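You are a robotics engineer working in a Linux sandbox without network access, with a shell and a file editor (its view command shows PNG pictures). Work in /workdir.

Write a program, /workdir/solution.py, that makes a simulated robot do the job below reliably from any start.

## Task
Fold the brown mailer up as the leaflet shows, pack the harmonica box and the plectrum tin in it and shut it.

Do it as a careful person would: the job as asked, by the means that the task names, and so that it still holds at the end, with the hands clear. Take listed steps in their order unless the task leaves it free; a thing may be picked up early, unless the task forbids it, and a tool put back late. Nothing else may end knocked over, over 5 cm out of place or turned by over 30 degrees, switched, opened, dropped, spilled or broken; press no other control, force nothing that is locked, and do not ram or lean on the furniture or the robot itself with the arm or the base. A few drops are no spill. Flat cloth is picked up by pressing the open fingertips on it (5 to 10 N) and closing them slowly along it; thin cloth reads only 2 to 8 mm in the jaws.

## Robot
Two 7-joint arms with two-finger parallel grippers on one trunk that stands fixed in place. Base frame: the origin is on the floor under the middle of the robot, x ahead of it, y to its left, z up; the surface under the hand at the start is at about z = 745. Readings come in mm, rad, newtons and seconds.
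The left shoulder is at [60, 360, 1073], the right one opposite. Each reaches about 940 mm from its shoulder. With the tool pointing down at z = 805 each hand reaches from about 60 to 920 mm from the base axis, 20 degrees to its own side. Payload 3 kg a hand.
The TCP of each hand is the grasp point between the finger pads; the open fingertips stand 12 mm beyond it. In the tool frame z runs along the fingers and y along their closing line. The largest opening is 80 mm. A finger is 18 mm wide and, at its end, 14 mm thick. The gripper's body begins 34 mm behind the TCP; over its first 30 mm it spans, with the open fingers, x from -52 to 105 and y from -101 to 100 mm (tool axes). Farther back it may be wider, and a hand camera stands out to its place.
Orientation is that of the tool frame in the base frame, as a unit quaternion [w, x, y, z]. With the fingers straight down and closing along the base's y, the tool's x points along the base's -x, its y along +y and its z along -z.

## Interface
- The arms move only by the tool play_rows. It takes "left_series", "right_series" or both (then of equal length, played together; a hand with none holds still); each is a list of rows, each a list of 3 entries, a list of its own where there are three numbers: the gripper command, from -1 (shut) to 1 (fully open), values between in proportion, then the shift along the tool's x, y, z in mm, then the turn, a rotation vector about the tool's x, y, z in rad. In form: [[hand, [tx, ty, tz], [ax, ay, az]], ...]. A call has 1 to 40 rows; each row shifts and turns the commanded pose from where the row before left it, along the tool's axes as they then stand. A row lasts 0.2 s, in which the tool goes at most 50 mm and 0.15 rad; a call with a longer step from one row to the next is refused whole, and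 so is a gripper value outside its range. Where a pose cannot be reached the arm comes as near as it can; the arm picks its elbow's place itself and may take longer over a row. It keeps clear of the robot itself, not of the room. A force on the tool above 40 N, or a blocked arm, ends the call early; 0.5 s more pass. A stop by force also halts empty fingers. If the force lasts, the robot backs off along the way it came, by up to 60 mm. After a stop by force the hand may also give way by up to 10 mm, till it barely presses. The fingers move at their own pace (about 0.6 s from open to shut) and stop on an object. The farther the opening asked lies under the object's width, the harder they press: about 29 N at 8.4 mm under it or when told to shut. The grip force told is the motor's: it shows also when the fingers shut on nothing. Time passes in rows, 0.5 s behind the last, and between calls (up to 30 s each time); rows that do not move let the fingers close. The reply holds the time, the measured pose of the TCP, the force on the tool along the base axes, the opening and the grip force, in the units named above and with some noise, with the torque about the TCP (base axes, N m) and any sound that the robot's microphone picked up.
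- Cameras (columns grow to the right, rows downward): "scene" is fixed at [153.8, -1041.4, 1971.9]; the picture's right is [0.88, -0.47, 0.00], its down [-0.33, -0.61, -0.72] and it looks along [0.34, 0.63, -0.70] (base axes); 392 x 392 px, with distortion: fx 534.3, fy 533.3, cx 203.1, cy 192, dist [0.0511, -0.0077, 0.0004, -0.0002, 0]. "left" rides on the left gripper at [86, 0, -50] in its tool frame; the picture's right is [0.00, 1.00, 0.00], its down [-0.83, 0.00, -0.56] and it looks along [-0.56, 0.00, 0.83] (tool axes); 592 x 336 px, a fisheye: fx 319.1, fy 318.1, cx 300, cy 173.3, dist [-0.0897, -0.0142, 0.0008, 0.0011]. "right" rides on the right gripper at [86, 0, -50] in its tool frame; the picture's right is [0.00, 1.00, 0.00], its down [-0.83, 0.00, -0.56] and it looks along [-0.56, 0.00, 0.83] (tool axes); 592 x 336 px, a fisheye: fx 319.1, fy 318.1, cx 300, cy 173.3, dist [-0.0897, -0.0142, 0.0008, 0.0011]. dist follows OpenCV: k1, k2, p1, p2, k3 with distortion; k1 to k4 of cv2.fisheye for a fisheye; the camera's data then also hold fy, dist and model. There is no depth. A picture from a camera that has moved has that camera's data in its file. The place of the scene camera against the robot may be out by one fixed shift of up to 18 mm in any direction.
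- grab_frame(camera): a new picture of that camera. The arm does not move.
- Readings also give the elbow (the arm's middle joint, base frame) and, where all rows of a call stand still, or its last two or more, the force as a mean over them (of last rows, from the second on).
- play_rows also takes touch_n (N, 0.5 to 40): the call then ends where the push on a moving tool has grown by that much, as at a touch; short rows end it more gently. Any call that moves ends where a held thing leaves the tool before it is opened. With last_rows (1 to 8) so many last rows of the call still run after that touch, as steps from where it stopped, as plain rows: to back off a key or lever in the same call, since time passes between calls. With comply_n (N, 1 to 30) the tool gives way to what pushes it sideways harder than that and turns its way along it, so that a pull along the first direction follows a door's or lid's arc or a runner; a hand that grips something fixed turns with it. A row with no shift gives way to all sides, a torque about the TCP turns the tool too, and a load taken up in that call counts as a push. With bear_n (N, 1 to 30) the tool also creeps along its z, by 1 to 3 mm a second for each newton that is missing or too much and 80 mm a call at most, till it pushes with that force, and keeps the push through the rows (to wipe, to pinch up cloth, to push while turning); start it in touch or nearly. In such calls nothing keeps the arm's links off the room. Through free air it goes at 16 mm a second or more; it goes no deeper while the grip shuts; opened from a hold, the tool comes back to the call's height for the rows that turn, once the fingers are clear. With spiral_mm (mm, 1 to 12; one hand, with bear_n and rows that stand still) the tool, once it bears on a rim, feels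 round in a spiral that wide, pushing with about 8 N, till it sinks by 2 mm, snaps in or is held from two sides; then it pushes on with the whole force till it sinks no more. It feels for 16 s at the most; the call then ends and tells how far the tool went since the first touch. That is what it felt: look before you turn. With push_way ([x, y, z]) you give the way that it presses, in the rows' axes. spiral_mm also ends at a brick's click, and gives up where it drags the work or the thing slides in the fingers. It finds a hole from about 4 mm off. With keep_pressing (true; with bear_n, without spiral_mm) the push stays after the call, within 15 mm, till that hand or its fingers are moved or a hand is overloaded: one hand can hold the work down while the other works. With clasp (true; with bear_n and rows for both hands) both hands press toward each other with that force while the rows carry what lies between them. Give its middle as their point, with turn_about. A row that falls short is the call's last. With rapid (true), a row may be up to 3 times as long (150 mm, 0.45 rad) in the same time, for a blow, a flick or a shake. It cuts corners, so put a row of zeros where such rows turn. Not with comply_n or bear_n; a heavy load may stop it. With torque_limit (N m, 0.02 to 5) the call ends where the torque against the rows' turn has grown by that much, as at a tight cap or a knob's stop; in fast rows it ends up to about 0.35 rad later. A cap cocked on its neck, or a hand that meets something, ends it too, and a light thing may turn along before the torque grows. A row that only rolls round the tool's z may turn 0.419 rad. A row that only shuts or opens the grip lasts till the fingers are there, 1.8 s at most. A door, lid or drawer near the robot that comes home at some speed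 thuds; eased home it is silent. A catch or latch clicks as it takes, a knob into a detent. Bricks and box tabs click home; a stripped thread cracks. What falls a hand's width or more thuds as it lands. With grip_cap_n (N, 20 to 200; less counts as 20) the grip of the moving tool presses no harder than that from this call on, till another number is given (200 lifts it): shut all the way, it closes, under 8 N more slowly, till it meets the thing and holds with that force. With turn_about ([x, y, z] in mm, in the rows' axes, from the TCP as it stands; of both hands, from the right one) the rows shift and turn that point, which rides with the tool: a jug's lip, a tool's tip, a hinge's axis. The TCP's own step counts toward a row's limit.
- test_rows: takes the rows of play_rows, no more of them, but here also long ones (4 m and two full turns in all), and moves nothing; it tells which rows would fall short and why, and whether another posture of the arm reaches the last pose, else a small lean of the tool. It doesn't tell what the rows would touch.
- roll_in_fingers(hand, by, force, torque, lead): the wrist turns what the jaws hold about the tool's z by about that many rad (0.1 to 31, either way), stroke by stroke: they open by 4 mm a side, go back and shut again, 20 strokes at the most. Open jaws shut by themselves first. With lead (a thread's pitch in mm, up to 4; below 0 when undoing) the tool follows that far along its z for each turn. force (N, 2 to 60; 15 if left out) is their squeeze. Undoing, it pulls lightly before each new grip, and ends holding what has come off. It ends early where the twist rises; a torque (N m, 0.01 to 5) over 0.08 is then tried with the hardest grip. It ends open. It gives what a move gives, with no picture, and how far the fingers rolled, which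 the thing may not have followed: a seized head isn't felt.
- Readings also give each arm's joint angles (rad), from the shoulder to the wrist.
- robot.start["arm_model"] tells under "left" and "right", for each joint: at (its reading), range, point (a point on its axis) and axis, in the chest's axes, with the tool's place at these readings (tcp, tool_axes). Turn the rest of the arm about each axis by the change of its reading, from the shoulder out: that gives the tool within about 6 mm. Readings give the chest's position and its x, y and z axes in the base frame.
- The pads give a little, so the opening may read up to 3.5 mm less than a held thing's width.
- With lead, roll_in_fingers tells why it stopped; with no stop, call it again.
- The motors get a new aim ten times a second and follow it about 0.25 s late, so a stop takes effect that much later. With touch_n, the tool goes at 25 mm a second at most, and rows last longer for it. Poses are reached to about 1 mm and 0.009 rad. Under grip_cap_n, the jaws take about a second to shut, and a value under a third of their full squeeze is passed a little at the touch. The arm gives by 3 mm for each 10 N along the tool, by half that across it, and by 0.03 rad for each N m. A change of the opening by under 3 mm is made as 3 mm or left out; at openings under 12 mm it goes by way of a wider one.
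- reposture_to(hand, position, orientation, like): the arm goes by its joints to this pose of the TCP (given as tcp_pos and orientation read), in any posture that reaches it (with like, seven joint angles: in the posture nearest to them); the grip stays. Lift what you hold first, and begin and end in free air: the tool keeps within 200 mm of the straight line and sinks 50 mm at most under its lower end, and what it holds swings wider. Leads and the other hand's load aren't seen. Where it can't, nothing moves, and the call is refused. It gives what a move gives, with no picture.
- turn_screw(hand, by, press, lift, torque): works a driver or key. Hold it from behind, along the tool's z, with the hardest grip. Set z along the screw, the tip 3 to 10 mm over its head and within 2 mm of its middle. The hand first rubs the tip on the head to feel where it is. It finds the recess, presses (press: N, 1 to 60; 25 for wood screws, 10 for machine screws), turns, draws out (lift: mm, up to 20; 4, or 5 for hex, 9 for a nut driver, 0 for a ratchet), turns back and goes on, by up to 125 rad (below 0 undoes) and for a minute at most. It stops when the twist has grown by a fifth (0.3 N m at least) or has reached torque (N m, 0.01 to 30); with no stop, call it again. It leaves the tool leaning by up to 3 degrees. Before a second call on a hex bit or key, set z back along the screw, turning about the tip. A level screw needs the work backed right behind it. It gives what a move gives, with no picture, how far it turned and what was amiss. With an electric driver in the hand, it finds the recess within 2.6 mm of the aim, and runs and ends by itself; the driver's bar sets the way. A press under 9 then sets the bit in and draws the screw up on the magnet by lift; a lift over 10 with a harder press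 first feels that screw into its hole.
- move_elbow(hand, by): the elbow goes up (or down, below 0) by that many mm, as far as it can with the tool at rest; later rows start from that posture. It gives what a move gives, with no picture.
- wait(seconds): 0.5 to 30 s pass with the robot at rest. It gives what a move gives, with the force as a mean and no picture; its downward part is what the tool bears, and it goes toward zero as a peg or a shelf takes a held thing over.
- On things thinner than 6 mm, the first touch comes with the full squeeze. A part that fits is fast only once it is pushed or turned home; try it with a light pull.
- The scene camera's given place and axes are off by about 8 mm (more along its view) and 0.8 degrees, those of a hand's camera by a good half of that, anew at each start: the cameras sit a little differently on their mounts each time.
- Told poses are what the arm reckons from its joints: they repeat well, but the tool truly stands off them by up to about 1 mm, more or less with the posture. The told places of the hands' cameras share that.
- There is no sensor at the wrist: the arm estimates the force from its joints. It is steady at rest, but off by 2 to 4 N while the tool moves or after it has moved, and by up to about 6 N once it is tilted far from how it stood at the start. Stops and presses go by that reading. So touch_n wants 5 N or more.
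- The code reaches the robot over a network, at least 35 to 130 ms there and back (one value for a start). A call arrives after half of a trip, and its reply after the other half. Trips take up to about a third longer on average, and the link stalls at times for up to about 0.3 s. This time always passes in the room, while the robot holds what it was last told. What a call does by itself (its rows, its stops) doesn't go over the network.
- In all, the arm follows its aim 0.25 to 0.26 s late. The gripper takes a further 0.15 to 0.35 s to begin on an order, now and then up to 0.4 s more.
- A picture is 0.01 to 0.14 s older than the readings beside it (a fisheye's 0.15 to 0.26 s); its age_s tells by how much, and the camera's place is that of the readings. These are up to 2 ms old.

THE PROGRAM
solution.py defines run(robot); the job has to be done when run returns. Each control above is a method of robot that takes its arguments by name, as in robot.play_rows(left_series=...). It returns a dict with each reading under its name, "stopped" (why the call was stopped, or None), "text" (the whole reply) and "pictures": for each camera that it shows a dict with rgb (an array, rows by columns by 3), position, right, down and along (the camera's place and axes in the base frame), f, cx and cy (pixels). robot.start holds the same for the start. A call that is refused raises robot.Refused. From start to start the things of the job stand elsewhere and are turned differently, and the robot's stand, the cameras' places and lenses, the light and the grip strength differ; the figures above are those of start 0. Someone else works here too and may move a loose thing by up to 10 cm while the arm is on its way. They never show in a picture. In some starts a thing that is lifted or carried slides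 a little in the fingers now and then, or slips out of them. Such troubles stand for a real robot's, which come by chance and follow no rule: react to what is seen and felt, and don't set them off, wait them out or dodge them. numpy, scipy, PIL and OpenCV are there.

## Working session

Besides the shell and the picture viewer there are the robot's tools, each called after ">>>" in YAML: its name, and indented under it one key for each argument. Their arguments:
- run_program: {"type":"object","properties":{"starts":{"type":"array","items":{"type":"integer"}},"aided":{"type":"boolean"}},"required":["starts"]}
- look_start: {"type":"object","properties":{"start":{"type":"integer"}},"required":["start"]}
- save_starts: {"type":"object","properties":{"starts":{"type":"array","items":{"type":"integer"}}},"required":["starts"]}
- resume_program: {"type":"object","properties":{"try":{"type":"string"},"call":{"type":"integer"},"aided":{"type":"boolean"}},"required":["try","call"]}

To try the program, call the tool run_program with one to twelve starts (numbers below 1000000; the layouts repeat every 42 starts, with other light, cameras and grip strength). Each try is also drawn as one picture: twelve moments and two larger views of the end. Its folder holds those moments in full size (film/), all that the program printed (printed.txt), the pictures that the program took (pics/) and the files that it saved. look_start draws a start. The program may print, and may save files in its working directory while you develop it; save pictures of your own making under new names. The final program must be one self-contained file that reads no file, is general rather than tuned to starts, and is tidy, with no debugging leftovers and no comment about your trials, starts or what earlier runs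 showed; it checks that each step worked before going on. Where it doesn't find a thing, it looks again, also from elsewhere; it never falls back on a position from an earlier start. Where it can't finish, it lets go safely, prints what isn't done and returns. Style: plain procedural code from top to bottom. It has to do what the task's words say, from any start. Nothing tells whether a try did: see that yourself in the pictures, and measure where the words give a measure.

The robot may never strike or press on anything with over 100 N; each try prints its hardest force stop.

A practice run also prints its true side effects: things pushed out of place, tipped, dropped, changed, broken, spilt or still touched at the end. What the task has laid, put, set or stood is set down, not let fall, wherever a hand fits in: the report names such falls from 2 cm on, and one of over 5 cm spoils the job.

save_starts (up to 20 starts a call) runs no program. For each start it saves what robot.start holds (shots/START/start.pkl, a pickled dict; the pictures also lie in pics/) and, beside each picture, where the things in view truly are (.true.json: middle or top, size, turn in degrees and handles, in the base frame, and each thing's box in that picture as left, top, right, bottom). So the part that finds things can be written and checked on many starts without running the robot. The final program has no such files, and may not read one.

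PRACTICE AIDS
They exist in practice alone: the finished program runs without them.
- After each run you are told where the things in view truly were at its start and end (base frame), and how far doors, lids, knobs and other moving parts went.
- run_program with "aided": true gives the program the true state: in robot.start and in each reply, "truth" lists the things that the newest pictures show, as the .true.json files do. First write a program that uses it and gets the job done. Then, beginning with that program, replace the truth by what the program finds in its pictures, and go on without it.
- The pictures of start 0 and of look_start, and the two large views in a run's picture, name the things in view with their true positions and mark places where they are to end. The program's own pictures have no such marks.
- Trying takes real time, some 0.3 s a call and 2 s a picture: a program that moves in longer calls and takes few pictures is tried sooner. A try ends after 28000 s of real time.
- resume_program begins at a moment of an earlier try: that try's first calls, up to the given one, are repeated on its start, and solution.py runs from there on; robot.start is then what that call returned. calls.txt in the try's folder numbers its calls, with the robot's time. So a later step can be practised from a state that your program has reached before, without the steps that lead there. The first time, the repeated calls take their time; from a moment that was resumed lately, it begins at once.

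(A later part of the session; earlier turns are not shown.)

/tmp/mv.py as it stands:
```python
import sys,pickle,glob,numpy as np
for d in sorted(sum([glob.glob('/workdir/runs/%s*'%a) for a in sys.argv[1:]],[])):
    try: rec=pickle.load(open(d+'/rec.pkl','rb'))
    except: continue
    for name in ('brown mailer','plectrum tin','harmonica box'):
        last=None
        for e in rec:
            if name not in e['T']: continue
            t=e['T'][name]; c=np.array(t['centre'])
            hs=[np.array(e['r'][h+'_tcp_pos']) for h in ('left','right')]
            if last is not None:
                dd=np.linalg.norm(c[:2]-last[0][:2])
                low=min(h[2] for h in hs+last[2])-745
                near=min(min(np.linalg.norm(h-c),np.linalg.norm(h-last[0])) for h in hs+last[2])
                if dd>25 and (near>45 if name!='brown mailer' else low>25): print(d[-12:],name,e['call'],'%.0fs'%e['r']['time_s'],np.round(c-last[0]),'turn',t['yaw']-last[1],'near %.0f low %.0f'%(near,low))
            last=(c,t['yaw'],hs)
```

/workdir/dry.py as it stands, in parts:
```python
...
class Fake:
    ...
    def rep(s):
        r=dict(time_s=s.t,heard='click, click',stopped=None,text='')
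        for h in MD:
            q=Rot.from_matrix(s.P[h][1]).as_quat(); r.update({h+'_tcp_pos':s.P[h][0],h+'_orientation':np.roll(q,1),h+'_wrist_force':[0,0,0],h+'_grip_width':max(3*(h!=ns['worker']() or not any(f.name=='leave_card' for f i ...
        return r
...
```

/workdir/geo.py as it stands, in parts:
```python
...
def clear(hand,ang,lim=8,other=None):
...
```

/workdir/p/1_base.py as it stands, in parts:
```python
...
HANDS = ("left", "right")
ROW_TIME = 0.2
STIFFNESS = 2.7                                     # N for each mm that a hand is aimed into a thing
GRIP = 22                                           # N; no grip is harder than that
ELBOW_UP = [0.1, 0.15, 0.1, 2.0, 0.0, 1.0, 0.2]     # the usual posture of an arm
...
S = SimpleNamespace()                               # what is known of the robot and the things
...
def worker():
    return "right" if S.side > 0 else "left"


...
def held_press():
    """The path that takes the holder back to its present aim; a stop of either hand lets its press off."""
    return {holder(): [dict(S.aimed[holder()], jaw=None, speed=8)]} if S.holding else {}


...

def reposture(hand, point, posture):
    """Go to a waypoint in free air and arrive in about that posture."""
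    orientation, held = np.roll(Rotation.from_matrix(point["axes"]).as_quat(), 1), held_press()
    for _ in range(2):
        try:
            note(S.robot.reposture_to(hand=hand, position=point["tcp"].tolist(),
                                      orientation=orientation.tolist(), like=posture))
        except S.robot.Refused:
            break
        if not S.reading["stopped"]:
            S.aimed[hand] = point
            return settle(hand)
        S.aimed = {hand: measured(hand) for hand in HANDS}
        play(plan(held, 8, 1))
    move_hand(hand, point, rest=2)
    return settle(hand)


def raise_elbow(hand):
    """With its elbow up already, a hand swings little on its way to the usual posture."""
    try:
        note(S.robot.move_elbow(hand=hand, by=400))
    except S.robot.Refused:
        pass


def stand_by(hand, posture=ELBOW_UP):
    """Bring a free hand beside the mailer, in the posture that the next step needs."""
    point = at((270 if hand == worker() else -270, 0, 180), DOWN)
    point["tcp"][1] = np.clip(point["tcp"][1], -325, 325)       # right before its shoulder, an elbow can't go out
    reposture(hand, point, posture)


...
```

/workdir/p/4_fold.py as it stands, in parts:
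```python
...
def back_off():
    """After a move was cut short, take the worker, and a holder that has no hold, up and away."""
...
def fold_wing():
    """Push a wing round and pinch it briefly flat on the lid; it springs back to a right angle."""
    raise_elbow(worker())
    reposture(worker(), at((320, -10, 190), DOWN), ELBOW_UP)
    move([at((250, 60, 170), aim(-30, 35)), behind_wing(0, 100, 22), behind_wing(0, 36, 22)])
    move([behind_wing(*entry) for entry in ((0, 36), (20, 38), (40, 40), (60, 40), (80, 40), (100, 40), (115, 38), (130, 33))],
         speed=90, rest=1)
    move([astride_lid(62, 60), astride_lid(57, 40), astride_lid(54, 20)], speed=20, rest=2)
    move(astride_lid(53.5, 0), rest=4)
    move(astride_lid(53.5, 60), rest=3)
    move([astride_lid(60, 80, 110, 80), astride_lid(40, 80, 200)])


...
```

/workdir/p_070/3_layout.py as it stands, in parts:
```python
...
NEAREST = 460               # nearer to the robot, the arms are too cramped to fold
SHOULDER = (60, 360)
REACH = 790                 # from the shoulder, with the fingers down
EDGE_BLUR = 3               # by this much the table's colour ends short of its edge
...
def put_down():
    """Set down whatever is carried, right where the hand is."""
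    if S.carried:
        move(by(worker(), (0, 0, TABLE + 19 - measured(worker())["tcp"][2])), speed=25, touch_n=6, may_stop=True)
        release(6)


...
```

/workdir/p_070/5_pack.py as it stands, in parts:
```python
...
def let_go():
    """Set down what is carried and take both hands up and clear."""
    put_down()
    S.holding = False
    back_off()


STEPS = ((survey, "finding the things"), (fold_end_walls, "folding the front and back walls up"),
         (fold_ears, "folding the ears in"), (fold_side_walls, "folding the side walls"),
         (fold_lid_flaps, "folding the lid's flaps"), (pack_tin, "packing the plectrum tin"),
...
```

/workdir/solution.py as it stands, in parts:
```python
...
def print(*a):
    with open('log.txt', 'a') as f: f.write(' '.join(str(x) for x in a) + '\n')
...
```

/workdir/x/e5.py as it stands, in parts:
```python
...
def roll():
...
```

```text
truly, at the end (base frame, mm): brown mailer left wall top middle [458.0, -21.0, 810.0], turned to 88.9 degrees (shut 90.0, open 0.0); brown mailer right wall top middle [467.0, -191.0, 810.0], turned to 88.1 degrees (shut 90.0, open 0.0); brown mailer left lid wing middle [458.0, -30.0, 786.0], turned to 92.9 degrees (shut 90.0, open 0.0); brown mailer left outer wall middle [457.0, -17.0, 778.0], turned to 89.6 degrees (shut 90.0, open 0.0); brown mailer right lid wing middle [466.0, -180.0, 786.0], turned to 95.1 degrees (shut 90.0, open 0.0); brown mailer left inner wall middle [458.0, -24.0, 779.0], turned to 90.5 degrees (shut 90.0, open 0.0); brown mailer right outer wall middle [467.0, -194.0, 778.0], turned to 89.6 degrees (shut 90.0, open 0.0); brown mailer right inner wall middle [467.0, -187.0, 779.0], turned to 91.2 degrees (shut 90.0, open 0.0); brown mailer lid middle [463.0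, -106.0, 809.0], turned to 88.9 degrees (shut 90.0, open 0.0); brown mailer tuck flap middle [408.0, -109.0, 781.0], turned to 90.7 degrees (shut 90.0, open 0.0); brown mailer front wall middle [405.0, -109.0, 778.0], turned to 89.1 degrees (shut 90.0, open 0.0); brown mailer back wall middle [518.0, -103.0, 778.0], turned to 91.2 degrees (shut 90.0, open 0.0); reel nut middle [390.0, -505.0, 752.0], turned -90.0 degrees; reel table middle [465.0, -520.0, 752.0], turned -90.0 degrees; playback head middle [340.0, -585.0, 765.0], turned -90.0 degrees; empty reel middle [590.0, -552.0, 750.0], turned -90.0 degrees
truly, parts that move: brown mailer right back ear turns from 90 (shut) to 0 (open) degrees: 0 at the start, -0.8 to 170.5 on the way, 89.5 at the end; brown mailer right lid wing turns from 90 (shut) to 0 (open) degrees: 0 at the start, 0 to 172 on the way, 95.1 at the end; brown mailer right inner wall turns from 90 (shut) to 0 (open) degrees: 0 at the start, -0.6 to 110.1 on the way, 91.2 at the end; brown mailer right wall top turns from 90 (shut) to 0 (open) degrees: 0 at the start, -0.8 to 95.3 on the way, 88.1 at the end; brown mailer right outer wall turns from 90 (shut) to 0 (open) degrees: -0 at the start, -2.9 to 90.5 on the way, 89.6 at the end; brown mailer back wall turns from 90 (shut) to 0 (open) degrees: -0 at the start, -3.6 to 134.9 on the way, 91.2 at the end; brown mailer left lid wing turns from 90 (shut) to 0 (open) degrees: 0 at the start, -0.3 to 172 on the way, 92.9 at the end; brown mailer lid turns from 90 (shut) to 0 (open) degrees: -0 at the start, -105.5 to 88.9 on the way, 88.9 at the end

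start 485: the program ran to its end; ended at 650 s after 288 calls; force stops 0; side effects: none; picture: runs/071_start485/film.png
truly, at the start (base frame, mm): brown mailer middle [543.0, -5.0, 746.0], turned -96.0 degrees; harmonica box middle [691.0, 245.0, 756.0], turned -40.0 degrees; brown mailer inside top [547.0, -5.0, 748.0], turned -96.0 degrees; plectrum tin middle [688.0, -356.0, 754.0], turned 85.0 degrees; brown mailer right inner wall middle [522.0, -193.0, 746.0], turned to 0.0 degrees (shut 90.0, open 0.0); brown mailer right wall top middle [526.0, -159.0, 746.0], turned to 0.0 degrees (shut 90.0, open 0.0); brown mailer right outer wall middle [530.0, -124.0, 746.0], turned to -0.0 degrees (shut 90.0, open 0.0); brown mailer right front ear middle [445.0, -105.0, 746.0], turned to -0.0 degrees (shut 90.0, open 0.0); brown mailer right back ear middle [617.0, -123.0, 746.0], turned to 0.0 degrees (shut 90.0, open 0.0); brown mailer front wall middle [455.0, 4.0, 746.0], turned to 0.0 degrees (shut 90.0, open 0.0); brown mailer right lid wing middle [706.0, -123.0, 746.0], turned to 0.0 degrees (shut 90.0, open 0.0); brown mailer back wall middle [630.0, -14.0, 746.0], turned to -0.0 degrees (shut 90.0, open 0.0); brown mailer lid middle [716.0, -23.0, 746.0], turned to -0.0 degrees (shut 90.0, open 0.0); reel nut middle [490.0, -455.0, 752.0], turned -90.0 degrees; reel table middle [565.0, -470.0, 752.0], turned -90.0 degrees; brown mailer left front ear middle [468.0, 114.0, 746.0], turned to -0.0 degrees (shut 90.0, open 0.0)
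truly, at the end (base frame, mm): brown mailer left wall top middle [478.0, 89.0, 810.0], turned to 88.9 degrees (shut 90.0, open 0.0); brown mailer right wall top middle [489.0, -81.0, 810.0], turned to 88.1 degrees (shut 90.0, open 0.0); brown mailer left lid wing middle [479.0, 79.0, 786.0], turned to 94.2 degrees (shut 90.0, open 0.0); brown mailer left outer wall middle [478.0, 92.0, 778.0], turned to 89.6 degrees (shut 90.0, open 0.0); brown mailer right lid wing middle [488.0, -72.0, 786.0], turned to 92.5 degrees (shut 90.0, open 0.0); brown mailer right outer wall middle [489.0, -84.0, 778.0], turned to 89.6 degrees (shut 90.0, open 0.0); brown mailer left inner wall middle [478.0, 85.0, 779.0], turned to 90.4 degrees (shut 90.0, open 0.0); brown mailer right inner wall middle [488.0, -77.0, 779.0], turned to 91.2 degrees (shut 90.0, open 0.0); brown mailer lid middle [484.0, 4.0, 809.0], turned to 89.7 degrees (shut 90.0, open 0.0); brown mailer tuck flap middle [429.0, 1.0, 780.0], turned to 89.9 degrees (shut 90.0, open 0.0); brown mailer front wall middle [426.0, 0.0, 778.0], turned to 89.2 degrees (shut 90.0, open 0.0); brown mailer back wall middle [539.0, 7.0, 778.0], turned to 91.0 degrees (shut 90.0, open 0.0); reel nut middle [490.0, -455.0, 752.0], turned -90.0 degrees; reel table middle [565.0, -470.0, 752.0], turned -90.0 degrees; roller cap middle [510.0, -550.0, 751.0], turned -90.0 degrees
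truly, parts that move: brown mailer right inner wall turns from 90 (shut) to 0 (open) degrees: 0 at the start, -0.9 to 110.6 on the way, 91.2 at the end; brown mailer right wall top turns from 90 (shut) to 0 (open) degrees: 0 at the start, -1.1 to 98.3 on the way, 88.1 at the end; brown mailer right outer wall turns from 90 (shut) to 0 (open) degrees: -0 at the start, -2.8 to 90.5 on the way, 89.6 at the end; brown mailer right front ear turns from 90 (shut) to 0 (open) degrees: -0 at the start, -0 to 152.9 on the way, 89.5 at the end; brown mailer right back ear turns from 90 (shut) to 0 (open) degrees: 0 at the start, -0.8 to 172 on the way, 89.5 at the end; brown mailer front wall turns from 90 (shut) to 0 (open) degrees: 0 at the start, -6.4 to 123.8 on the way, 89.2 at the end; brown mailer right lid wing turns from 90 (shut) to 0 (open) degrees: 0 at the start, 0 to 172 on the way, 92.5 at the end; brown mailer back wall turns from 90 (shut) to 0 (open) degrees: -0 at the start, -2.9 to 135 on the way, 91 at the end

start 488: the program ran to its end; ended at 735 s after 317 calls; force stops 0; side effects: none; picture: runs/071_start488/film.png
truly, at the start (base frame, mm): brown mailer middle [427.0, 162.0, 746.0], turned -103.0 degrees; harmonica box middle [588.0, 331.0, 756.0], turned 180.0 degrees; brown mailer inside top [431.0, 161.0, 748.0], turned -103.0 degrees; plectrum tin middle [655.0, -123.0, 754.0], turned -106.0 degrees; brown mailer right lid wing middle [573.0, 24.0, 746.0], turned to 0.0 degrees (shut 90.0, open 0.0); brown mailer tuck flap middle [677.0, 102.0, 746.0], turned to -0.0 degrees (shut 90.0, open 0.0); brown mailer right back ear middle [485.0, 35.0, 746.0], turned to 0.0 degrees (shut 90.0, open 0.0); brown mailer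 lid middle [596.0, 121.0, 746.0], turned to -0.0 degrees (shut 90.0, open 0.0); leaflet middle [866.0, 110.0, 878.0], turned -90.0 degrees; brown mailer back wall middle [512.0, 141.0, 746.0], turned to -0.0 degrees (shut 90.0, open 0.0); brown mailer left inner wall middle [471.0, 346.0, 746.0], turned to 0.0 degrees (shut 90.0, open 0.0); brown mailer left wall top middle [463.0, 313.0, 746.0], turned to 0.0 degrees (shut 90.0, open 0.0); brown mailer right wall top middle [391.0, 11.0, 746.0], turned to 0.0 degrees (shut 90.0, open 0.0); brown mailer right outer wall middle [399.0, 45.0, 746.0], turned to -0.0 degrees (shut 90.0, open 0.0); brown mailer right inner wall middle [383.0, -22.0, 746.0], turned to 0.0 degrees (shut 90.0, open 0.0); brown mailer left back ear middle [537.0, 249.0, 746.0], turned to 0.0 degrees (shut 90.0, open 0.0)
truly, at the end (base frame, mm): brown mailer middle [468.0, 39.0, 746.0], turned -88.0 degrees; brown mailer left wall top middle [465.0, 124.0, 810.0], turned to 88.9 degrees (shut 90.0, open 0.0); brown mailer right wall top middle [470.0, -47.0, 810.0], turned to 87.5 degrees (shut 90.0, open 0.0); brown mailer left lid wing middle [466.0, 114.0, 785.0], turned to 92.9 degrees (shut 90.0, open 0.0); brown mailer left outer wall middle [465.0, 127.0, 778.0], turned to 89.6 degrees (shut 90.0, open 0.0); brown mailer left inner wall middle [465.0, 120.0, 779.0], turned to 90.5 degrees (shut 90.0, open 0.0); brown mailer right outer wall middle [471.0, -50.0, 778.0], turned to 89.6 degrees (shut 90.0, open 0.0); brown mailer right lid wing middle [471.0, -37.0, 784.0], turned to 93.2 degrees (shut 90.0, open 0.0); brown mailer right inner wall middle [470.0, -43.0, 779.0], turned to 91.8 degrees (shut 90.0, open 0.0); brown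 mailer lid middle [468.0, 39.0, 808.0], turned to 90.8 degrees (shut 90.0, open 0.0); brown mailer tuck flap middle [414.0, 37.0, 778.0], turned to 88.8 degrees (shut 90.0, open 0.0); brown mailer front wall middle [411.0, 37.0, 778.0], turned to 89.2 degrees (shut 90.0, open 0.0); brown mailer back wall middle [524.0, 40.0, 778.0], turned to 91.1 degrees (shut 90.0, open 0.0); reel nut middle [390.0, -355.0, 752.0], turned -90.0 degrees; reel table middle [465.0, -370.0, 752.0], turned -90.0 degrees; empty reel middle [590.0, -402.0, 750.0], turned -90.0 degrees
truly, parts that move: brown mailer right lid wing turns from 90 (shut) to 0 (open) degrees: 0 at the start, -0.4 to 172 on the way, 93.2 at the end; brown mailer tuck flap turns from 90 (shut) to 0 (open) degrees: -0 at the start, -2.4 to 109.7 on the way, 88.8 at the end; brown mailer right back ear turns from 90 (shut) to 0 (open) degrees: 0 at the start, -0.8 to 170.5 on the way, 89.5 at the end; brown mailer lid turns from 90 (shut) to 0 (open) degrees: -0 at the start, -104.9 to 90.8 on the way, 90.8 at the end; brown mailer back wall turns from 90 (shut) to 0 (open) degrees: -0 at the start, -4.2 to 135 on the way, 91.1 at the end; brown mailer left inner wall turns from 90 (shut) to 0 (open) degrees: 0 at the start, 0 to 109.2 on the way, 90.5 at the end; brown mailer left wall top turns from 90 (shut) to 0 (open) degrees: 0 at the start, -0.1 to 99.2 on the way, 88.9 at the end; brown mailer right wall top turns from 90 (shut) to 0 (open) degrees: 0 at the start, -0.3 to 93.3 on the way, 87.5 at the end

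start 490: the program ran to its end; ended at 807 s after 354 calls; force stops 0; side effects: none; picture: runs/071_start490/film.png
truly, at the start (base frame, mm): brown mailer middle [600.0, -9.0, 746.0], turned 50.0 degrees; harmonica box middle [674.0, 245.0, 756.0], turned -134.0 degrees; brown mailer inside top [597.0, -6.0, 748.0], turned 50.0 degrees; plectrum tin middle [784.0, -327.0, 754.0], turned 77.0 degrees; brown mailer left front ear middle [595.0, -149.0, 746.0], turned to -0.0 degrees (shut 90.0, open 0.0); brown mailer right lid wing middle [531.0, 180.0, 746.0], turned to 0.0 degrees (shut 90.0, open 0.0); brown mailer right back ear middle [604.0, 131.0, 746.0], turned to 0.0 degrees (shut 90.0, open 0.0); brown mailer left inner wall middle [478.0, -154.0, 746.0], turned to 0.0 degrees (shut 90.0, open 0.0); brown mailer left wall top middle [500.0, -128.0, 746.0], turned to 0.0 degrees (shut 90.0, open 0.0); brown mailer left outer wall middle [522.0, -101.0, 746.0], turned to -0.0 degrees (shut 90.0, open 0.0); brown mailer right wall top middle [699.0, 109.0, 746.0], turned to 0.0 degrees (shut 90.0, open 0.0); brown mailer right inner wall middle [722.0, 136.0, 746.0], turned to 0.0 degrees (shut 90.0, open 0.0); brown mailer right outer wall middle [677.0, 83.0, 746.0], turned to -0.0 degrees (shut 90.0, open 0.0); brown mailer lid middle [466.0, 103.0, 746.0], turned to -0.0 degrees (shut 90.0, open 0.0); brown mailer back wall middle [532.0, 48.0, 746.0], turned to -0.0 degrees (shut 90.0, open 0.0); brown mailer front wall middle [667.0, -66.0, 746.0], turned to 0.0 degrees (shut 90.0, open 0.0)
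truly, at the end (base frame, mm): brown mailer left wall top middle [479.0, 87.0, 810.0], turned to 89.6 degrees (shut 90.0, open 0.0); brown mailer right wall top middle [482.0, -83.0, 810.0], turned to 87.5 degrees (shut 90.0, open 0.0); brown mailer left lid wing middle [480.0, 78.0, 786.0], turned to 93.3 degrees (shut 90.0, open 0.0); brown mailer left outer wall middle [478.0, 90.0, 778.0], turned to 89.6 degrees (shut 90.0, open 0.0); brown mailer right lid wing middle [483.0, -73.0, 786.0], turned to 94.2 degrees (shut 90.0, open 0.0); brown mailer right outer wall middle [482.0, -87.0, 778.0], turned to 89.6 degrees (shut 90.0, open 0.0); brown mailer left inner wall middle [479.0, 83.0, 779.0], turned to 89.8 degrees (shut 90.0, open 0.0); brown mailer right inner wall middle [482.0, -79.0, 779.0], turned to 91.8 degrees (shut 90.0, open 0.0); brown mailer lid middle [481.0, 2.0, 809.0], turned to 90.1 degrees (shut 90.0, open 0.0); brown mailer tuck flap middle [427.0, 1.0, 780.0], turned to 89.5 degrees (shut 90.0, open 0.0); brown mailer front wall middle [424.0, 1.0, 778.0], turned to 89.4 degrees (shut 90.0, open 0.0); brown mailer back wall middle [537.0, 3.0, 778.0], turned to 90.5 degrees (shut 90.0, open 0.0); reel nut middle [490.0, -455.0, 752.0], turned -90.0 degrees; reel table middle [565.0, -470.0, 752.0], turned -90.0 degrees; playback head middle [440.0, -535.0, 765.0], turned -90.0 degrees; roller cap middle [510.0, -550.0, 751.0], turned -90.0 degrees
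truly, parts that move: brown mailer left front ear turns from 90 (shut) to 0 (open) degrees: -0 at the start, -0 to 155.5 on the way, 89.5 at the end; brown mailer right lid wing turns from 90 (shut) to 0 (open) degrees: 0 at the start, 0 to 172 on the way, 94.2 at the end; brown mailer right back ear turns from 90 (shut) to 0 (open) degrees: 0 at the start, -0.8 to 170.5 on the way, 89.5 at the end; brown mailer left inner wall turns from 90 (shut) to 0 (open) degrees: 0 at the start, -0.8 to 103.1 on the way, 89.8 at the end; brown mailer left wall top turns from 90 (shut) to 0 (open) degrees: 0 at the start, -1.1 to 99.2 on the way, 89.6 at the end; brown mailer left outer wall turns from 90 (shut) to 0 (open) degrees: -0 at the start, -3.1 to 90.5 on the way, 89.6 at the end; brown mailer right wall top turns from 90 (shut) to 0 (open) degrees: 0 at the start, -0.9 to 92.2 on the way, 87.5 at the end; brown mailer right inner wall turns from 90 (shut) to 0 (open) degrees: 0 at the start, -0.7 to 110.1 on the way, 91.8 at the end

start 501: the program ran to its end; ended at 790 s after 355 calls; force stops 0; side effects: none; picture: runs/071_start501/film.png
truly, at the start (base frame, mm): brown mailer middle [442.0, -113.0, 746.0], turned -89.0 degrees; harmonica box middle [641.0, 246.0, 756.0], turned 41.0 degrees; brown mailer inside top [446.0, -113.0, 748.0], turned -89.0 degrees; plectrum tin middle [765.0, -233.0, 754.0], turned 1.0 degrees; brown mailer right wall top middle [445.0, -268.0, 746.0], turned to 0.0 degrees (shut 90.0, open 0.0); brown mailer right inner wall middle [445.0, -302.0, 746.0], turned to 0.0 degrees (shut 90.0, open 0.0); brown mailer right outer wall middle [444.0, -233.0, 746.0], turned to -0.0 degrees (shut 90.0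, open 0.0); brown mailer right back ear middle [530.0, -221.0, 746.0], turned to 0.0 degrees (shut 90.0, open 0.0); brown mailer right front ear middle [357.0, -224.0, 746.0], turned to -0.0 degrees (shut 90.0, open 0.0); brown mailer right lid wing middle [618.0, -210.0, 746.0], turned to 0.0 degrees (shut 90.0, open 0.0); brown mailer back wall middle [530.0, -111.0, 746.0], turned to -0.0 degrees (shut 90.0, open 0.0); reel table middle [465.0, -470.0, 752.0], turned -90.0 degrees; reel nut middle [390.0, -455.0, 752.0], turned -90.0 degrees; brown mailer front wall middle [354.0, -115.0, 746.0], turned to 0.0 degrees (shut 90.0, open 0.0); brown mailer lid middle [616.0, -109.0, 746.0], turned to -0.0 degrees (shut 90.0, open 0.0); empty reel middle [590.0, -502.0, 750.0], turned -90.0 degrees
truly, at the end (base frame, mm): brown mailer left wall top middle [465.0, 6.0, 810.0], turned to 89.1 degrees (shut 90.0, open 0.0); brown mailer right wall top middle [464.0, -165.0, 810.0], turned to 87.7 degrees (shut 90.0, open 0.0); brown mailer left lid wing middle [466.0, -4.0, 786.0], turned to 93.8 degrees (shut 90.0, open 0.0); brown mailer left outer wall middle [465.0, 9.0, 778.0], turned to 89.6 degrees (shut 90.0, open 0.0); brown mailer left inner wall middle [465.0, 2.0, 779.0], turned to 90.3 degrees (shut 90.0, open 0.0); brown mailer right lid wing middle [464.0, -155.0, 785.0], turned to 94.4 degrees (shut 90.0, open 0.0); brown mailer right outer wall middle [464.0, -168.0, 778.0], turned to 89.6 degrees (shut 90.0, open 0.0); brown mailer right inner wall middle [464.0, -161.0, 779.0], turned to 91.6 degrees (shut 90.0, open 0.0); brown mailer lid middle [465.0, -80.0, 809.0], turned to 89.8 degrees (shut 90.0, open 0.0); brown mailer tuck flap middle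 [411.0, -79.0, 780.0], turned to 89.8 degrees (shut 90.0, open 0.0); brown mailer front wall middle [408.0, -79.0, 778.0], turned to 89.3 degrees (shut 90.0, open 0.0); brown mailer back wall middle [520.0, -80.0, 778.0], turned to 91.0 degrees (shut 90.0, open 0.0); reel nut middle [390.0, -455.0, 752.0], turned -90.0 degrees; reel table middle [465.0, -470.0, 752.0], turned -90.0 degrees; playback head middle [340.0, -535.0, 765.0], turned -90.0 degrees; roller cap middle [410.0, -550.0, 751.0], turned -90.0 degrees
truly, parts that move: brown mailer right wall top turns from 90 (shut) to 0 (open) degrees: 0 at the start, -0.9 to 93.1 on the way, 87.7 at the end; brown mailer right inner wall turns from 90 (shut) to 0 (open) degrees: 0 at the start, -0.8 to 110.5 on the way, 91.6 at the end; brown mailer right outer wall turns from 90 (shut) to 0 (open) degrees: -0 at the start, -3.1 to 90.5 on the way, 89.6 at the end; brown mailer right back ear turns from 90 (shut) to 0 (open) degrees: 0 at the start, -0.7 to 169.9 on the way, 89.5 at the end; brown mailer right front ear turns from 90 (shut) to 0 (open) degrees: -0 at the start, -0 to 152.6 on the way, 89.5 at the end; brown mailer right lid wing turns from 90 (shut) to 0 (open) degrees: 0 at the start, 0 to 172 on the way, 94.4 at the end; brown mailer back wall turns from 90 (shut) to 0 (open) degrees: -0 at the start, -3.2 to 134.9 on the way, 91 at the end; brown mailer front wall turns from 90 (shut) to 0 (open) degrees: 0 at the start, -6.8 to 123.7 on the way, 89.3 at the end

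start 507: the program ran to its end; ended at 730 s after 326 calls; force stops 0; side effects: none; picture: runs/071_start507/film.png
truly, at the start (base frame, mm): brown mailer middle [449.0, 72.0, 746.0], turned -65.0 degrees; harmonica box middle [575.0, 368.0, 756.0], turned -69.0 degrees; brown mailer inside top [453.0, 74.0, 748.0], turned -65.0 degrees; plectrum tin middle [693.0, -99.0, 754.0], turned -31.0 degrees; brown mailer right inner wall middle [530.0, -99.0, 746.0], turned to 0.0 degrees (shut 90.0, open 0.0); brown mailer left inner wall middle [368.0, 243.0, 746.0], turned to 0.0 degrees (shut 90.0, open 0.0); brown mailer right back ear middle [574.0, 10.0, 746.0], turned to 0.0 degrees (shut 90.0, open 0.0); brown mailer right wall top middle [515.0, -68.0, 746.0], turned to 0.0 degrees (shut 90.0, open 0.0); brown mailer left wall top middle [383.0, 212.0, 746.0], turned to 0.0 degrees (shut 90.0, open 0.0); brown mailer right lid wing middle [650.0, 56.0, 746.0], turned to 0.0 degrees (shut 90.0, open 0.0); brown mailer left back ear middle [481.0, 209.0, 746.0], turned to 0.0 degrees (shut 90.0, open 0.0); brown mailer left outer wall middle [398.0, 181.0, 746.0], turned to -0.0 degrees (shut 90.0, open 0.0); brown mailer right outer wall middle [500.0, -36.0, 746.0], turned to -0.0 degrees (shut 90.0, open 0.0); brown mailer left lid wing middle [564.0, 238.0, 746.0], turned to 0.0 degrees (shut 90.0, open 0.0); leaflet middle [859.0, 120.0, 878.0], turned -90.0 degrees; empty reel middle [590.0, -352.0, 750.0], turned -90.0 degrees
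truly, at the end (base frame, mm): brown mailer left wall top middle [466.0, 192.0, 810.0], turned to 89.4 degrees (shut 90.0, open 0.0); brown mailer right wall top middle [462.0, 22.0, 810.0], turned to 88.0 degrees (shut 90.0, open 0.0); brown mailer left lid wing middle [467.0, 182.0, 785.0], turned to 93.9 degrees (shut 90.0, open 0.0); brown mailer left outer wall middle [467.0, 195.0, 778.0], turned to 89.6 degrees (shut 90.0, open 0.0); brown mailer right lid wing middle [463.0, 31.0, 785.0], turned to 93.0 degrees (shut 90.0, open 0.0); brown mailer right outer wall middle [462.0, 18.0, 778.0], turned to 89.6 degrees (shut 90.0, open 0.0); brown mailer left inner wall middle [466.0, 188.0, 779.0], turned to 89.9 degrees (shut 90.0, open 0.0); brown mailer right inner wall middle [462.0, 26.0, 779.0], turned to 91.3 degrees (shut 90.0, open 0.0); brown mailer lid middle [465.0, 107.0, 808.0], turned to 90.4 degrees (shut 90.0, open 0.0); brown mailer tuck flap middle [410.0, 108.0, 779.0], turned to 89.2 degrees (shut 90.0, open 0.0); brown mailer front wall middle [407.0, 108.0, 778.0], turned to 89.2 degrees (shut 90.0, open 0.0); brown mailer back wall middle [520.0, 106.0, 778.0], turned to 91.1 degrees (shut 90.0, open 0.0); reel nut middle [390.0, -305.0, 752.0], turned -90.0 degrees; reel table middle [465.0, -320.0, 752.0], turned -90.0 degrees; empty reel middle [590.0, -352.0, 750.0], turned -90.0 degrees; guide roller middle [475.0, -400.0, 754.0], turned -90.0 degrees
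truly, parts that move: brown mailer right inner wall turns from 90 (shut) to 0 (open) degrees: 0 at the start, 0 to 110.8 on the way, 91.3 at the end; brown mailer left inner wall turns from 90 (shut) to 0 (open) degrees: 0 at the start, 0 to 102 on the way, 89.9 at the end; brown mailer right back ear turns from 90 (shut) to 0 (open) degrees: 0 at the start, -0.9 to 170.7 on the way, 89.5 at the end; brown mailer right wall top turns from 90 (shut) to 0 (open) degrees: 0 at the start, -0.1 to 98.3 on the way, 88 at the end; brown mailer left wall top turns from 90 (shut) to 0 (open) degrees: 0 at the start, -0.1 to 99.1 on the way, 89.4 at the end; brown mailer right lid wing turns from 90 (shut) to 0 (open) degrees: 0 at the start, 0 to 172 on the way, 93 at the end; brown mailer left back ear turns from 90 (shut) to 0 (open) degrees: 0 at the start, -0.9 to 172 on the way, 89.5 at the end; brown mailer left outer wall turns from 90 (shut) to 0 (open) degrees: -0 at the start, -1.2 to 90.5 on the way, 89.6 at the end

start 515: the program ran to its end; ended at 751 s after 331 calls; force stops 1, the hardest at 40 N; side effects: none; picture: runs/071_start515/film.png
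truly, at the start (base frame, mm): brown mailer middle [596.0, 87.0, 746.0], turned 131.0 degrees; harmonica box middle [713.0, 281.0, 756.0], turned -70.0 degrees; brown mailer inside top [593.0, 85.0, 748.0], turned 131.0 degrees; plectrum tin middle [701.0, -198.0, 754.0], turned 138.0 degrees; brown mailer right front ear middle [589.0, 227.0, 746.0], turned to -0.0 degrees (shut 90.0, open 0.0); brown mailer left lid wing middle [531.0, -103.0, 746.0], turned to 0.0 degrees (shut 90.0, open 0.0); brown mailer right inner wall middle [472.0, 230.0, 746.0], turned to 0.0 degrees (shut 90.0, open 0.0); brown mailer right wall top middle [494.0, 204.0, 746.0], turned to 0.0 degrees (shut 90.0, open 0.0); brown mailer right outer wall middle [517.0, 178.0, 746.0], turned to -0.0 degrees (shut 90.0, open 0.0); brown mailer left back ear middle [604.0, -52.0, 746.0], turned to 0.0 degrees (shut 90.0, open 0.0); reel table middle [515.0, -370.0, 752.0], turned -90.0 degrees; brown mailer tuck flap middle [403.0, -82.0, 746.0], turned to -0.0 degrees (shut 90.0, open 0.0); brown mailer lid middle [465.0, -28.0, 746.0], turned to -0.0 degrees (shut 90.0, open 0.0); reel nut middle [440.0, -355.0, 752.0], turned -90.0 degrees; brown mailer back wall middle [530.0, 29.0, 746.0], turned to -0.0 degrees (shut 90.0, open 0.0); brown mailer front wall middle [662.0, 145.0, 746.0], turned to 0.0 degrees (shut 90.0, open 0.0)
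truly, at the end (base frame, mm): brown mailer left wall top middle [475.0, 137.0, 810.0], turned to 89.1 degrees (shut 90.0, open 0.0); brown mailer right wall top middle [484.0, -34.0, 810.0], turned to 87.9 degrees (shut 90.0, open 0.0); brown mailer left lid wing middle [477.0, 127.0, 785.0], turned to 93.9 degrees (shut 90.0, open 0.0); brown mailer left outer wall middle [475.0, 140.0, 778.0], turned to 89.6 degrees (shut 90.0, open 0.0); brown mailer left inner wall middle [475.0, 133.0, 779.0], turned to 90.2 degrees (shut 90.0, open 0.0); brown mailer right lid wing middle [485.0, -24.0, 785.0], turned to 94.2 degrees (shut 90.0, open 0.0); brown mailer right outer wall middle [485.0, -37.0, 778.0], turned to 89.6 degrees (shut 90.0, open 0.0); brown mailer right inner wall middle [484.0, -30.0, 779.0], turned to 91.4 degrees (shut 90.0, open 0.0); brown mailer lid middle [480.0, 51.0, 808.0], turned to 90.3 degrees (shut 90.0, open 0.0); brown mailer tuck flap middle [426.0, 49.0, 779.0], turned to 89.3 degrees (shut 90.0, open 0.0); brown mailer front wall middle [423.0, 48.0, 778.0], turned to 89.2 degrees (shut 90.0, open 0.0); brown mailer back wall middle [536.0, 54.0, 778.0], turned to 90.8 degrees (shut 90.0, open 0.0); reel nut middle [440.0, -355.0, 752.0], turned -90.0 degrees; reel table middle [515.0, -370.0, 752.0], turned -90.0 degrees; roller cap middle [460.0, -450.0, 751.0], turned -90.0 degrees; guide roller middle [525.0, -450.0, 754.0], turned -90.0 degrees
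truly, parts that move: brown mailer right front ear turns from 90 (shut) to 0 (open) degrees: -0 at the start, -0 to 153.1 on the way, 89.5 at the end; brown mailer left lid wing turns from 90 (shut) to 0 (open) degrees: 0 at the start, -0.3 to 172 on the way, 93.9 at the end; brown mailer right inner wall turns from 90 (shut) to 0 (open) degrees: 0 at the start, -0.8 to 107 on the way, 91.4 at the end; brown mailer right wall top turns from 90 (shut) to 0 (open) degrees: 0 at the start, -1 to 94.4 on the way, 87.9 at the end; brown mailer right outer wall turns from 90 (shut) to 0 (open) degrees: -0 at the start, -3.1 to 90.5 on the way, 89.6 at the end; brown mailer left back ear turns from 90 (shut) to 0 (open) degrees: 0 at the start, -0.8 to 172 on the way, 89.5 at the end; brown mailer tuck flap turns from 90 (shut) to 0 (open) degrees: -0 at the start, -2.4 to 109.6 on the way, 89.3 at the end; brown mailer lid turns from 90 (shut) to 0 (open) degrees: -0 at the start, -104.9 to 90.3 on the way, 90.3 at the end
```

```bash
cd /workdir; for d in runs/071_*; do echo $d $(grep -h "FAILED\|CRASH\|DONE\|Trouble\|LOST" $d/log.txt|cut -c1-100|sort|uniq -c|head -4); tail -1 $d/log.txt | sed 's/.*lbe=[0-9]*//' | cut -c1-200; grep "passed its" $d/log.txt | cut -c1-100; done; python3 /tmp/mv.py 071 2>&1 | head -30
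```

```text
runs/071_start476 1 DONE
 lw=95 lo=90 lt=89 li=91 rfe=90 rbe=90 rw=93 ro=90 rt=87 ri=92 [array([-0., 30., 12.]), array([  3., -17.,  14.])]
runs/071_start477 1 DONE
 lw=94 lo=90 lt=89 li=90 rfe=90 rbe=90 rw=93 ro=90 rt=88 ri=92 [array([ 1., 29., 12.]), array([  2., -17.,  14.])]
runs/071_start478 1 DONE
 lw=94 lo=90 lt=88 li=91 rfe=90 rbe=90 rw=95 ro=90 rt=87 ri=92 [array([-2., 29., 12.]), array([  3., -19.,  14.])]
   !! call 204 ['stopped (left hand): the force on the tool passed its limit at 40 N ']
runs/071_start479 1 DONE
 lw=94 lo=90 lt=89 li=90 rfe=90 rbe=90 rw=95 ro=90 rt=88 ri=92 M1,3,0 y1 t0 [array([ 0., 32., 12.]), array([  2., -16.,  14.])]
runs/071_start480 1 DONE
 lw=94 lo=90 lt=89 li=91 rfe=90 rbe=90 rw=94 ro=90 rt=88 ri=91 [array([-3., 30., 12.]), array([  1., -17.,  14.])]
runs/071_start483 1 DONE
 lw=93 lo=90 lt=89 li=90 rfe=90 rbe=90 rw=95 ro=90 rt=88 ri=91 [array([-1., 30., 12.]), array([  1., -16.,  14.])]
   !! call 65 ['stopped in row 3 (left hand): the force on the tool passed its limit at 40 N ']
runs/071_start485 1 DONE
 lw=94 lo=90 lt=89 li=90 rfe=90 rbe=90 rw=92 ro=90 rt=88 ri=91 [array([ 1., 29., 12.]), array([  3., -18.,  14.])]
runs/071_start488 1 DONE
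 lw=93 lo=90 lt=89 li=90 rfe=90 rbe=90 rw=93 ro=90 rt=88 ri=92 M-3,0,0 y0 t0 [array([-3., 29., 12.]), array([ -0., -17.,  14.])]
runs/071_start490 1 DONE
 lw=93 lo=90 lt=90 li=90 rfe=90 rbe=90 rw=94 ro=90 rt=88 ri=92 [array([ 0., 31., 12.]), array([  2., -17.,  14.])]
runs/071_start501 1 DONE
 lw=94 lo=90 lt=89 li=90 rfe=90 rbe=90 rw=94 ro=90 rt=88 ri=92 [array([-0., 30., 12.]), array([ -0., -17.,  14.])]
runs/071_start507 1 DONE
 lw=94 lo=90 lt=89 li=90 rfe=90 rbe=90 rw=93 ro=90 rt=88 ri=91 [array([ 1., 29., 12.]), array([  4., -17.,  14.])]
runs/071_start515 1 DONE
 lw=94 lo=90 lt=89 li=90 rfe=90 rbe=90 rw=94 ro=90 rt=88 ri=91 [array([ 1., 30., 12.]), array([  1., -16.,  14.])]
   !! call 63 ['stopped in row 5 (left hand): the force on the tool passed its limit at 40 N ']
071_start476 plectrum tin 285 667s [29.  1.  0.] turn 0.0 near 54 low 32
071_start477 plectrum tin 269 602s [29. -1.  0.] turn 0.0 near 54 low 32
071_start477 harmonica box 23 43s [67. 21.  0.] turn -1.0 near 96 low 19
071_start478 plectrum tin 249 570s [30. -1.  0.] turn 0.0 near 53 low 32
071_start479 plectrum tin 260 580s [29.  0.  1.] turn 1.0 near 54 low 32
071_start480 plectrum tin 276 627s [29.  1.  1.] turn 1.0 near 54 low 32
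071_start483 plectrum tin 306 692s [29.  1.  0.] turn 0.0 near 54 low 33
071_start485 plectrum tin 240 550s [30.  2.  0.] turn 0.0 near 53 low 32
071_start488 plectrum tin 268 629s [28.  0.  0.] turn 0.0 near 54 low 32
071_start490 plectrum tin 305 701s [29.  1.  1.] turn 0.0 near 53 low 32
071_start501 plectrum tin 306 686s [29.  1.  0.] turn 0.0 near 55 low 32
071_start507 plectrum tin 276 629s [29. -1.  1.] turn 0.0 near 54 low 33
071_start515 plectrum tin 281 647s [28.  0.  1.] turn 0.0 near 54 low 32
```

View /workdir/runs/071_start483/film.png

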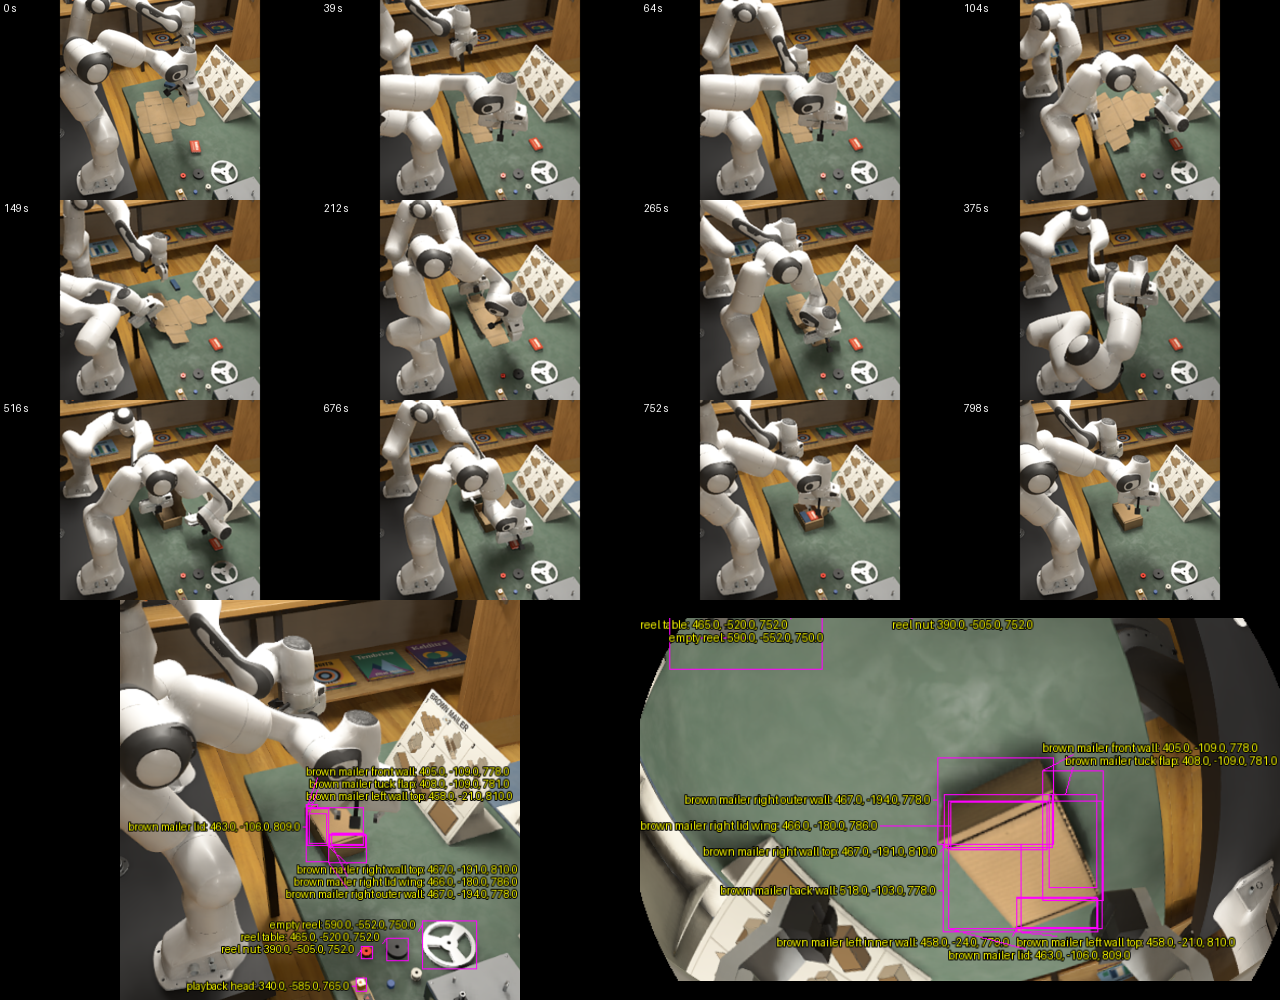

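```bash
cd /workdir && grep -B4 -A4 "passed its" runs/071_start478/log.txt | cut -c1-200; sed -n 202,207p runs/071_start478/calls.txt; ./rc 071_start478 200 208 j | cut -c1-260; for s in 483 515; do grep -B3 -A3 "passed its" runs/071_start$s/log.txt | cut -c1-200; done; ./rc 071_start483 61 70 | cut -c1-200;  ./rc 071_start515 59 67 | cut -c1-200
```

```text
      seen ok 0.00 -1.6,-0.5,0.1 lw 87/94
199 466s   leave_card- > rw=95
200 469s let_go_of_front-
      seen ok 0.00 -1.1,-0.2,-0.3 L -1/-0
   !! call 204 ['stopped (left hand): the force on the tool passed its limit at 40 N ']
      seen ok 0.00 -0.6,-0.1,-0.1 
213 494s   hold_top |l F-2,0,23 e0,2,8 M3,1,1 y0 t0
220 513s   leave_card |l F-2,-1,23 e1,2,8 > L=-54 T=53 M4,1,0 y0 t0
221 516s fold_tuck |l F-2,1,23 e0,2,8 M4,1,0 y0 t0
202 471.9 s grab_frame
203 472.1 s grab_frame
204 474.9 s reposture_to
205 478.3 s reposture_to
206 482.5 s play_rows
207 482.5 s grab_frame
frame [481.  50. 745.] -90.0
200 469s l(-261,-1,170)w0[-1.6  1.2  1.7  2.5 -1.2  1.3  1. ] r(189,-29,250)w80[ 0.3 -0.2  0.2  2.5  0.1  0.9 -0.6] M0,0,1 y-90 t0 rw=95 rbe=90 B=90 li=91 lt=88 lo=90 lfe=90 lw=94 F=90 ri=92 rt=88 rfe=90 ro=90 lbe=90
201 472s l(-192,-30,251)w80[-1.4  1.3  1.9  2.5 -1.1  1.5  0.1] r(188,-30,250)w80[ 0.3 -0.2  0.2  2.5  0.1  0.9 -0.6] M0,0,1 y-90 t0 
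206 482s l(-188,-9,129)w60[-0.1  0.3 -0.1  2.5  1.3  1.3  0.4] r(188,-31,249)w80[ 0.3 -0.2  0.2  2.5  0.1  0.9 -0.6] M3,1,1 y-90 t0 
208 486s l(-88,1,50)w60[0.  0.5 0.1 2.4 1.6 1.2 0.3] r(188,-31,249)w80[ 0.3 -0.2  0.2  2.5  0.1  0.9 -0.6] M6,1,1 y-90 t0 
      blank [416. -55. -99.] 0.6,0.0,0.0
      push to [ 359. -100.  -90.] (1, 1)
      blank [ 359. -101.  -90.] 0.7,0.6,0.2
   !! call 65 ['stopped in row 3 (left hand): the force on the tool passed its limit at 40 N ']
67 126s start_back_wall > B=22
      seen ok 0.02 1.1,-0.6,0.4 tip -1/0
83 164s   hold_flap |l F-1,-2,18 e0,0,6 |r w2.9 > F=64
      blank [ 494.   50. -100.] 0.1,-0.1,-0.0
      push to [407.  50. -90.] (1, 1)
      blank [407.  50. -90.] -0.1,-0.2,-0.1
   !! call 63 ['stopped in row 5 (left hand): the force on the tool passed its limit at 40 N ']
69 151s start_back_wall > B=23
      seen ok 0.02 -0.6,-0.3,-0.1 tip -1/0
86 191s   hold_flap |l F-1,-2,17 e0,0,4 |r w2.9 > F=64
frame [357. -99. 745.] -90.0
61 112s l(-13,-13,3)w80 F-5,-3,17 r(36,258,77)w80 M0,0,1 y-90 t0 B=10 L=7
62 118s l(-13,-13,3)w80 F-5,-2,17 r(133,254,130)w80 M0,0,1 y-90 t0 B=24
63 119s l(1,38,8)w80 r(132,255,130)w80 M0,-1,2 y-90 t0 L=1
64 120s l(2,40,3)w80 r(132,254,130)w80 M0,-1,1 y-90 t0 
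65 122s l(1,50,4)w80 r(132,255,130)w80 M0,4,2 y-90 t0 B=22
66 124s l(1,153,4)w80 r(132,255,130)w80 M1,104,7 y-89 t5 
67 126s l(-58,112,110)w80 r(132,255,130)w80 M0,103,1 y-90 t0 
68 129s l(-188,72,250)w80 r(192,74,250)w80 M0,103,1 y-90 t0 
frame [399.  50. 745.] -90.0
59 129s l(31,-100,-8)w10 F-1,-1,7 r(81,264,76)w80 M0,0,30 y-90 t21 L=-2 B=-4 F=-7
60 130s l(31,-100,-8)w10 F2,-2,7 r(35,264,77)w80 M0,0,31 y-90 t21 
61 133s l(-15,-6,9)w80 r(36,264,77)w80 M1,5,7 y-90 t4 L=4 B=5 F=0
62 136s l(-15,-7,4)w80 F-4,-3,16 r(35,264,77)w80 M1,5,1 y-89 t0 L=7 B=10
65 144s l(-15,-7,4)w80 r(133,259,130)w80 M0,3,1 y-91 t0 L=11 B=24
66 146s l(-1,45,8)w80 r(132,259,130)w80 M1,3,2 y-91 t0 L=1
67 147s l(0,46,4)w80 r(132,259,130)w80 M1,3,2 y-91 t0 
```

```bash
cd /workdir && python3 - <<'E'
s=open('p/1_base.py').read()
old=s[s.index('def raise_elbow(hand):'):s.index('def stand_by(hand')]
s=s.replace(old,'')
s=s.replace('''def reposture(hand, point, posture):
    """Go to a waypoint in free air and arrive in about that posture."""
    orientation, held = np.roll(Rotation.from_matrix(point["axes"]).as_quat(), 1), held_press()
''',old+'''def reposture(hand, point, posture):
    """Go to a waypoint in free air and arrive in about that posture."""
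    orientation, held = np.roll(Rotation.from_matrix(point["axes"]).as_quat(), 1), held_press()
    if posture is ELBOW_UP and abs(S.reading[hand + "_elbow"][1]) > SHOULDER[1] + 80:
        raise_elbow(hand)
''')
s=s.replace('''ROW_TIME = 0.2
''','''SHOULDER = (60, 360)                                # the left one; the right one is opposite
ROW_TIME = 0.2
''')
open('p/1_base.py','w').write(s)
s=open('p/3_layout.py').read()
s=s.replace('SHOULDER = (60, 360)\n','')
open('p/3_layout.py','w').write(s)
s=open('p/4_fold.py').read()
s=s.replace('    raise_elbow(worker())\n','')
open('p/4_fold.py','w').write(s)
s=open('p/5_pack.py').read()
s=s.replace('''    """Set down what is carried and take both hands up and clear."""
    put_down()
    S.holding = False
    back_off()
''','''    """Set down what is carried and take both hands up and clear."""
    S.holding = False
    for step in (put_down, back_off):
        try:
            step()
        except (RuntimeError, S.robot.Refused) as trouble:
            print("Trouble while letting go: %s" % trouble)
''')
open('p/5_pack.py','w').write(s)
E
sed -i "s/h+'_wrist_force':\[0,0,0\],/&h+'_elbow':[0,0,0],/" dry.py
./mk final; wc -l solution.py; python3 -m pyflakes solution.py; python3 -m pycodestyle --max-line-length=130 solution.py | head; awk '{ if (length($0)>120) n++ } END {print n" lines over 120"}' solution.py; awk '{ if (length($0)>120) print FNR": "length($0) }' solution.py | tr '\n' ' '; grep -n -B3 -A2 "^# -----" solution.py | head -120
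```

```text
1647 solution.py
13 lines over 120
537: 125 967: 121 1014: 121 1136: 126 1158: 121 1286: 121 1297: 121 1335: 123 1381: 121 1405: 127 1448: 123 1528: 122 1544: 126 28-S = SimpleNamespace()                               # what is known of the robot and the things
29-
30-
31:# ---------------------------------------------------------------- geometry
32-
33-def cos_sin(degrees):
--
78-    return (S.axes.T @ (np.array([x, y, TABLE]) - S.origin))[:2] * [S.side, 1]
79-
80-
81:# ---------------------------------------------------------------- moving the hands
82-
83-def worker():
--
324-    set_frame(500, 0, -90)
325-
326-
327:# ---------------------------------------------------------------- the shapes of the things
328-
329-def rectangle(x0, x1, y0, y1):
--
395-    return faces @ rz(state["yaw"]).T + [state["x"], state["y"], TABLE]
396-
397-
398:# ---------------------------------------------------------------- pictures
399-
400-# Colours as (log red/green, log green/blue) against the table's own, and how far they may stray.
--
656-        S.mailer = state
657-    return missed < 0.2
658-
659:# ---------------------------------------------------------------- the table and what lies on it
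660-
661-# Where the hands and the blank pass low over the table during the work (X, X, Y, Y).
--
751-    raise RuntimeError("the flat mailer is not to be seen")
752-
753-
754:# ---------------------------------------------------------------- picking up and setting down
755-
756-def side_of(state):
--
882-        move(by(worker(), (0, 0, 100)))
883-
884-
885:# ---------------------------------------------------------------- laying the blank straight
886-
887-def between(start, end, part):
--
1015-        look_at_blank()
1016-    raise RuntimeError("the blank cannot be laid straight")
1017-
1018:# ---------------------------------------------------------------- watching and holding the mailer
1019-
1020-def near(panel):
--
1104-    move([by(worker(), (0, 0, 12), speed=40), by(worker(), (0, 0, 90), speed=120), at((280, 0, 150), DOWN)])
1105-
1106-
1107:# ---------------------------------------------------------------- front and back wall
1108-
1109-def peg(angle, x=54, lift=0, speed=None):
--
1183-    move([peg(angle) for angle in (125, 110, 95, 80, 65, 60)] + [peg(60, 170)])
1184-
1185-
1186:# ---------------------------------------------------------------- ears
1187-
1188-HAND_CORNERS = np.array([(x, side * y, z) for side in (-1, 1) for x, y, z in (
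--
1236-    sweep_ear(-1, np.clip(angle_of("front"), 50, 68), FRONT_EAR_PATH, at((250, -45, 110), aim(-120, 0, -25)))
1237-
1238-
1239:# ---------------------------------------------------------------- side walls
1240-
1241-def front_hold(angle, jaw=0, reach=30, lift=0.5, **options):
--
1382-    look()
1383-
1384-
1385:# ---------------------------------------------------------------- the lid's flaps
1386-
1387-WING_AXES = aim(0, 70)
--
1470-    S.mailer["tuck"] = 54
1471-
1472-
1473:# ---------------------------------------------------------------- packing and shutting
1474-
1475-def look_inside(name):
--
1572-    S.mailer["tuck"] = 88
1573-
1574-
1575:# ---------------------------------------------------------------- the job
1576-
1577-def fold_end_walls():
python3.13: No module named pyflakes
python3.13: No module named pycodestyle
```

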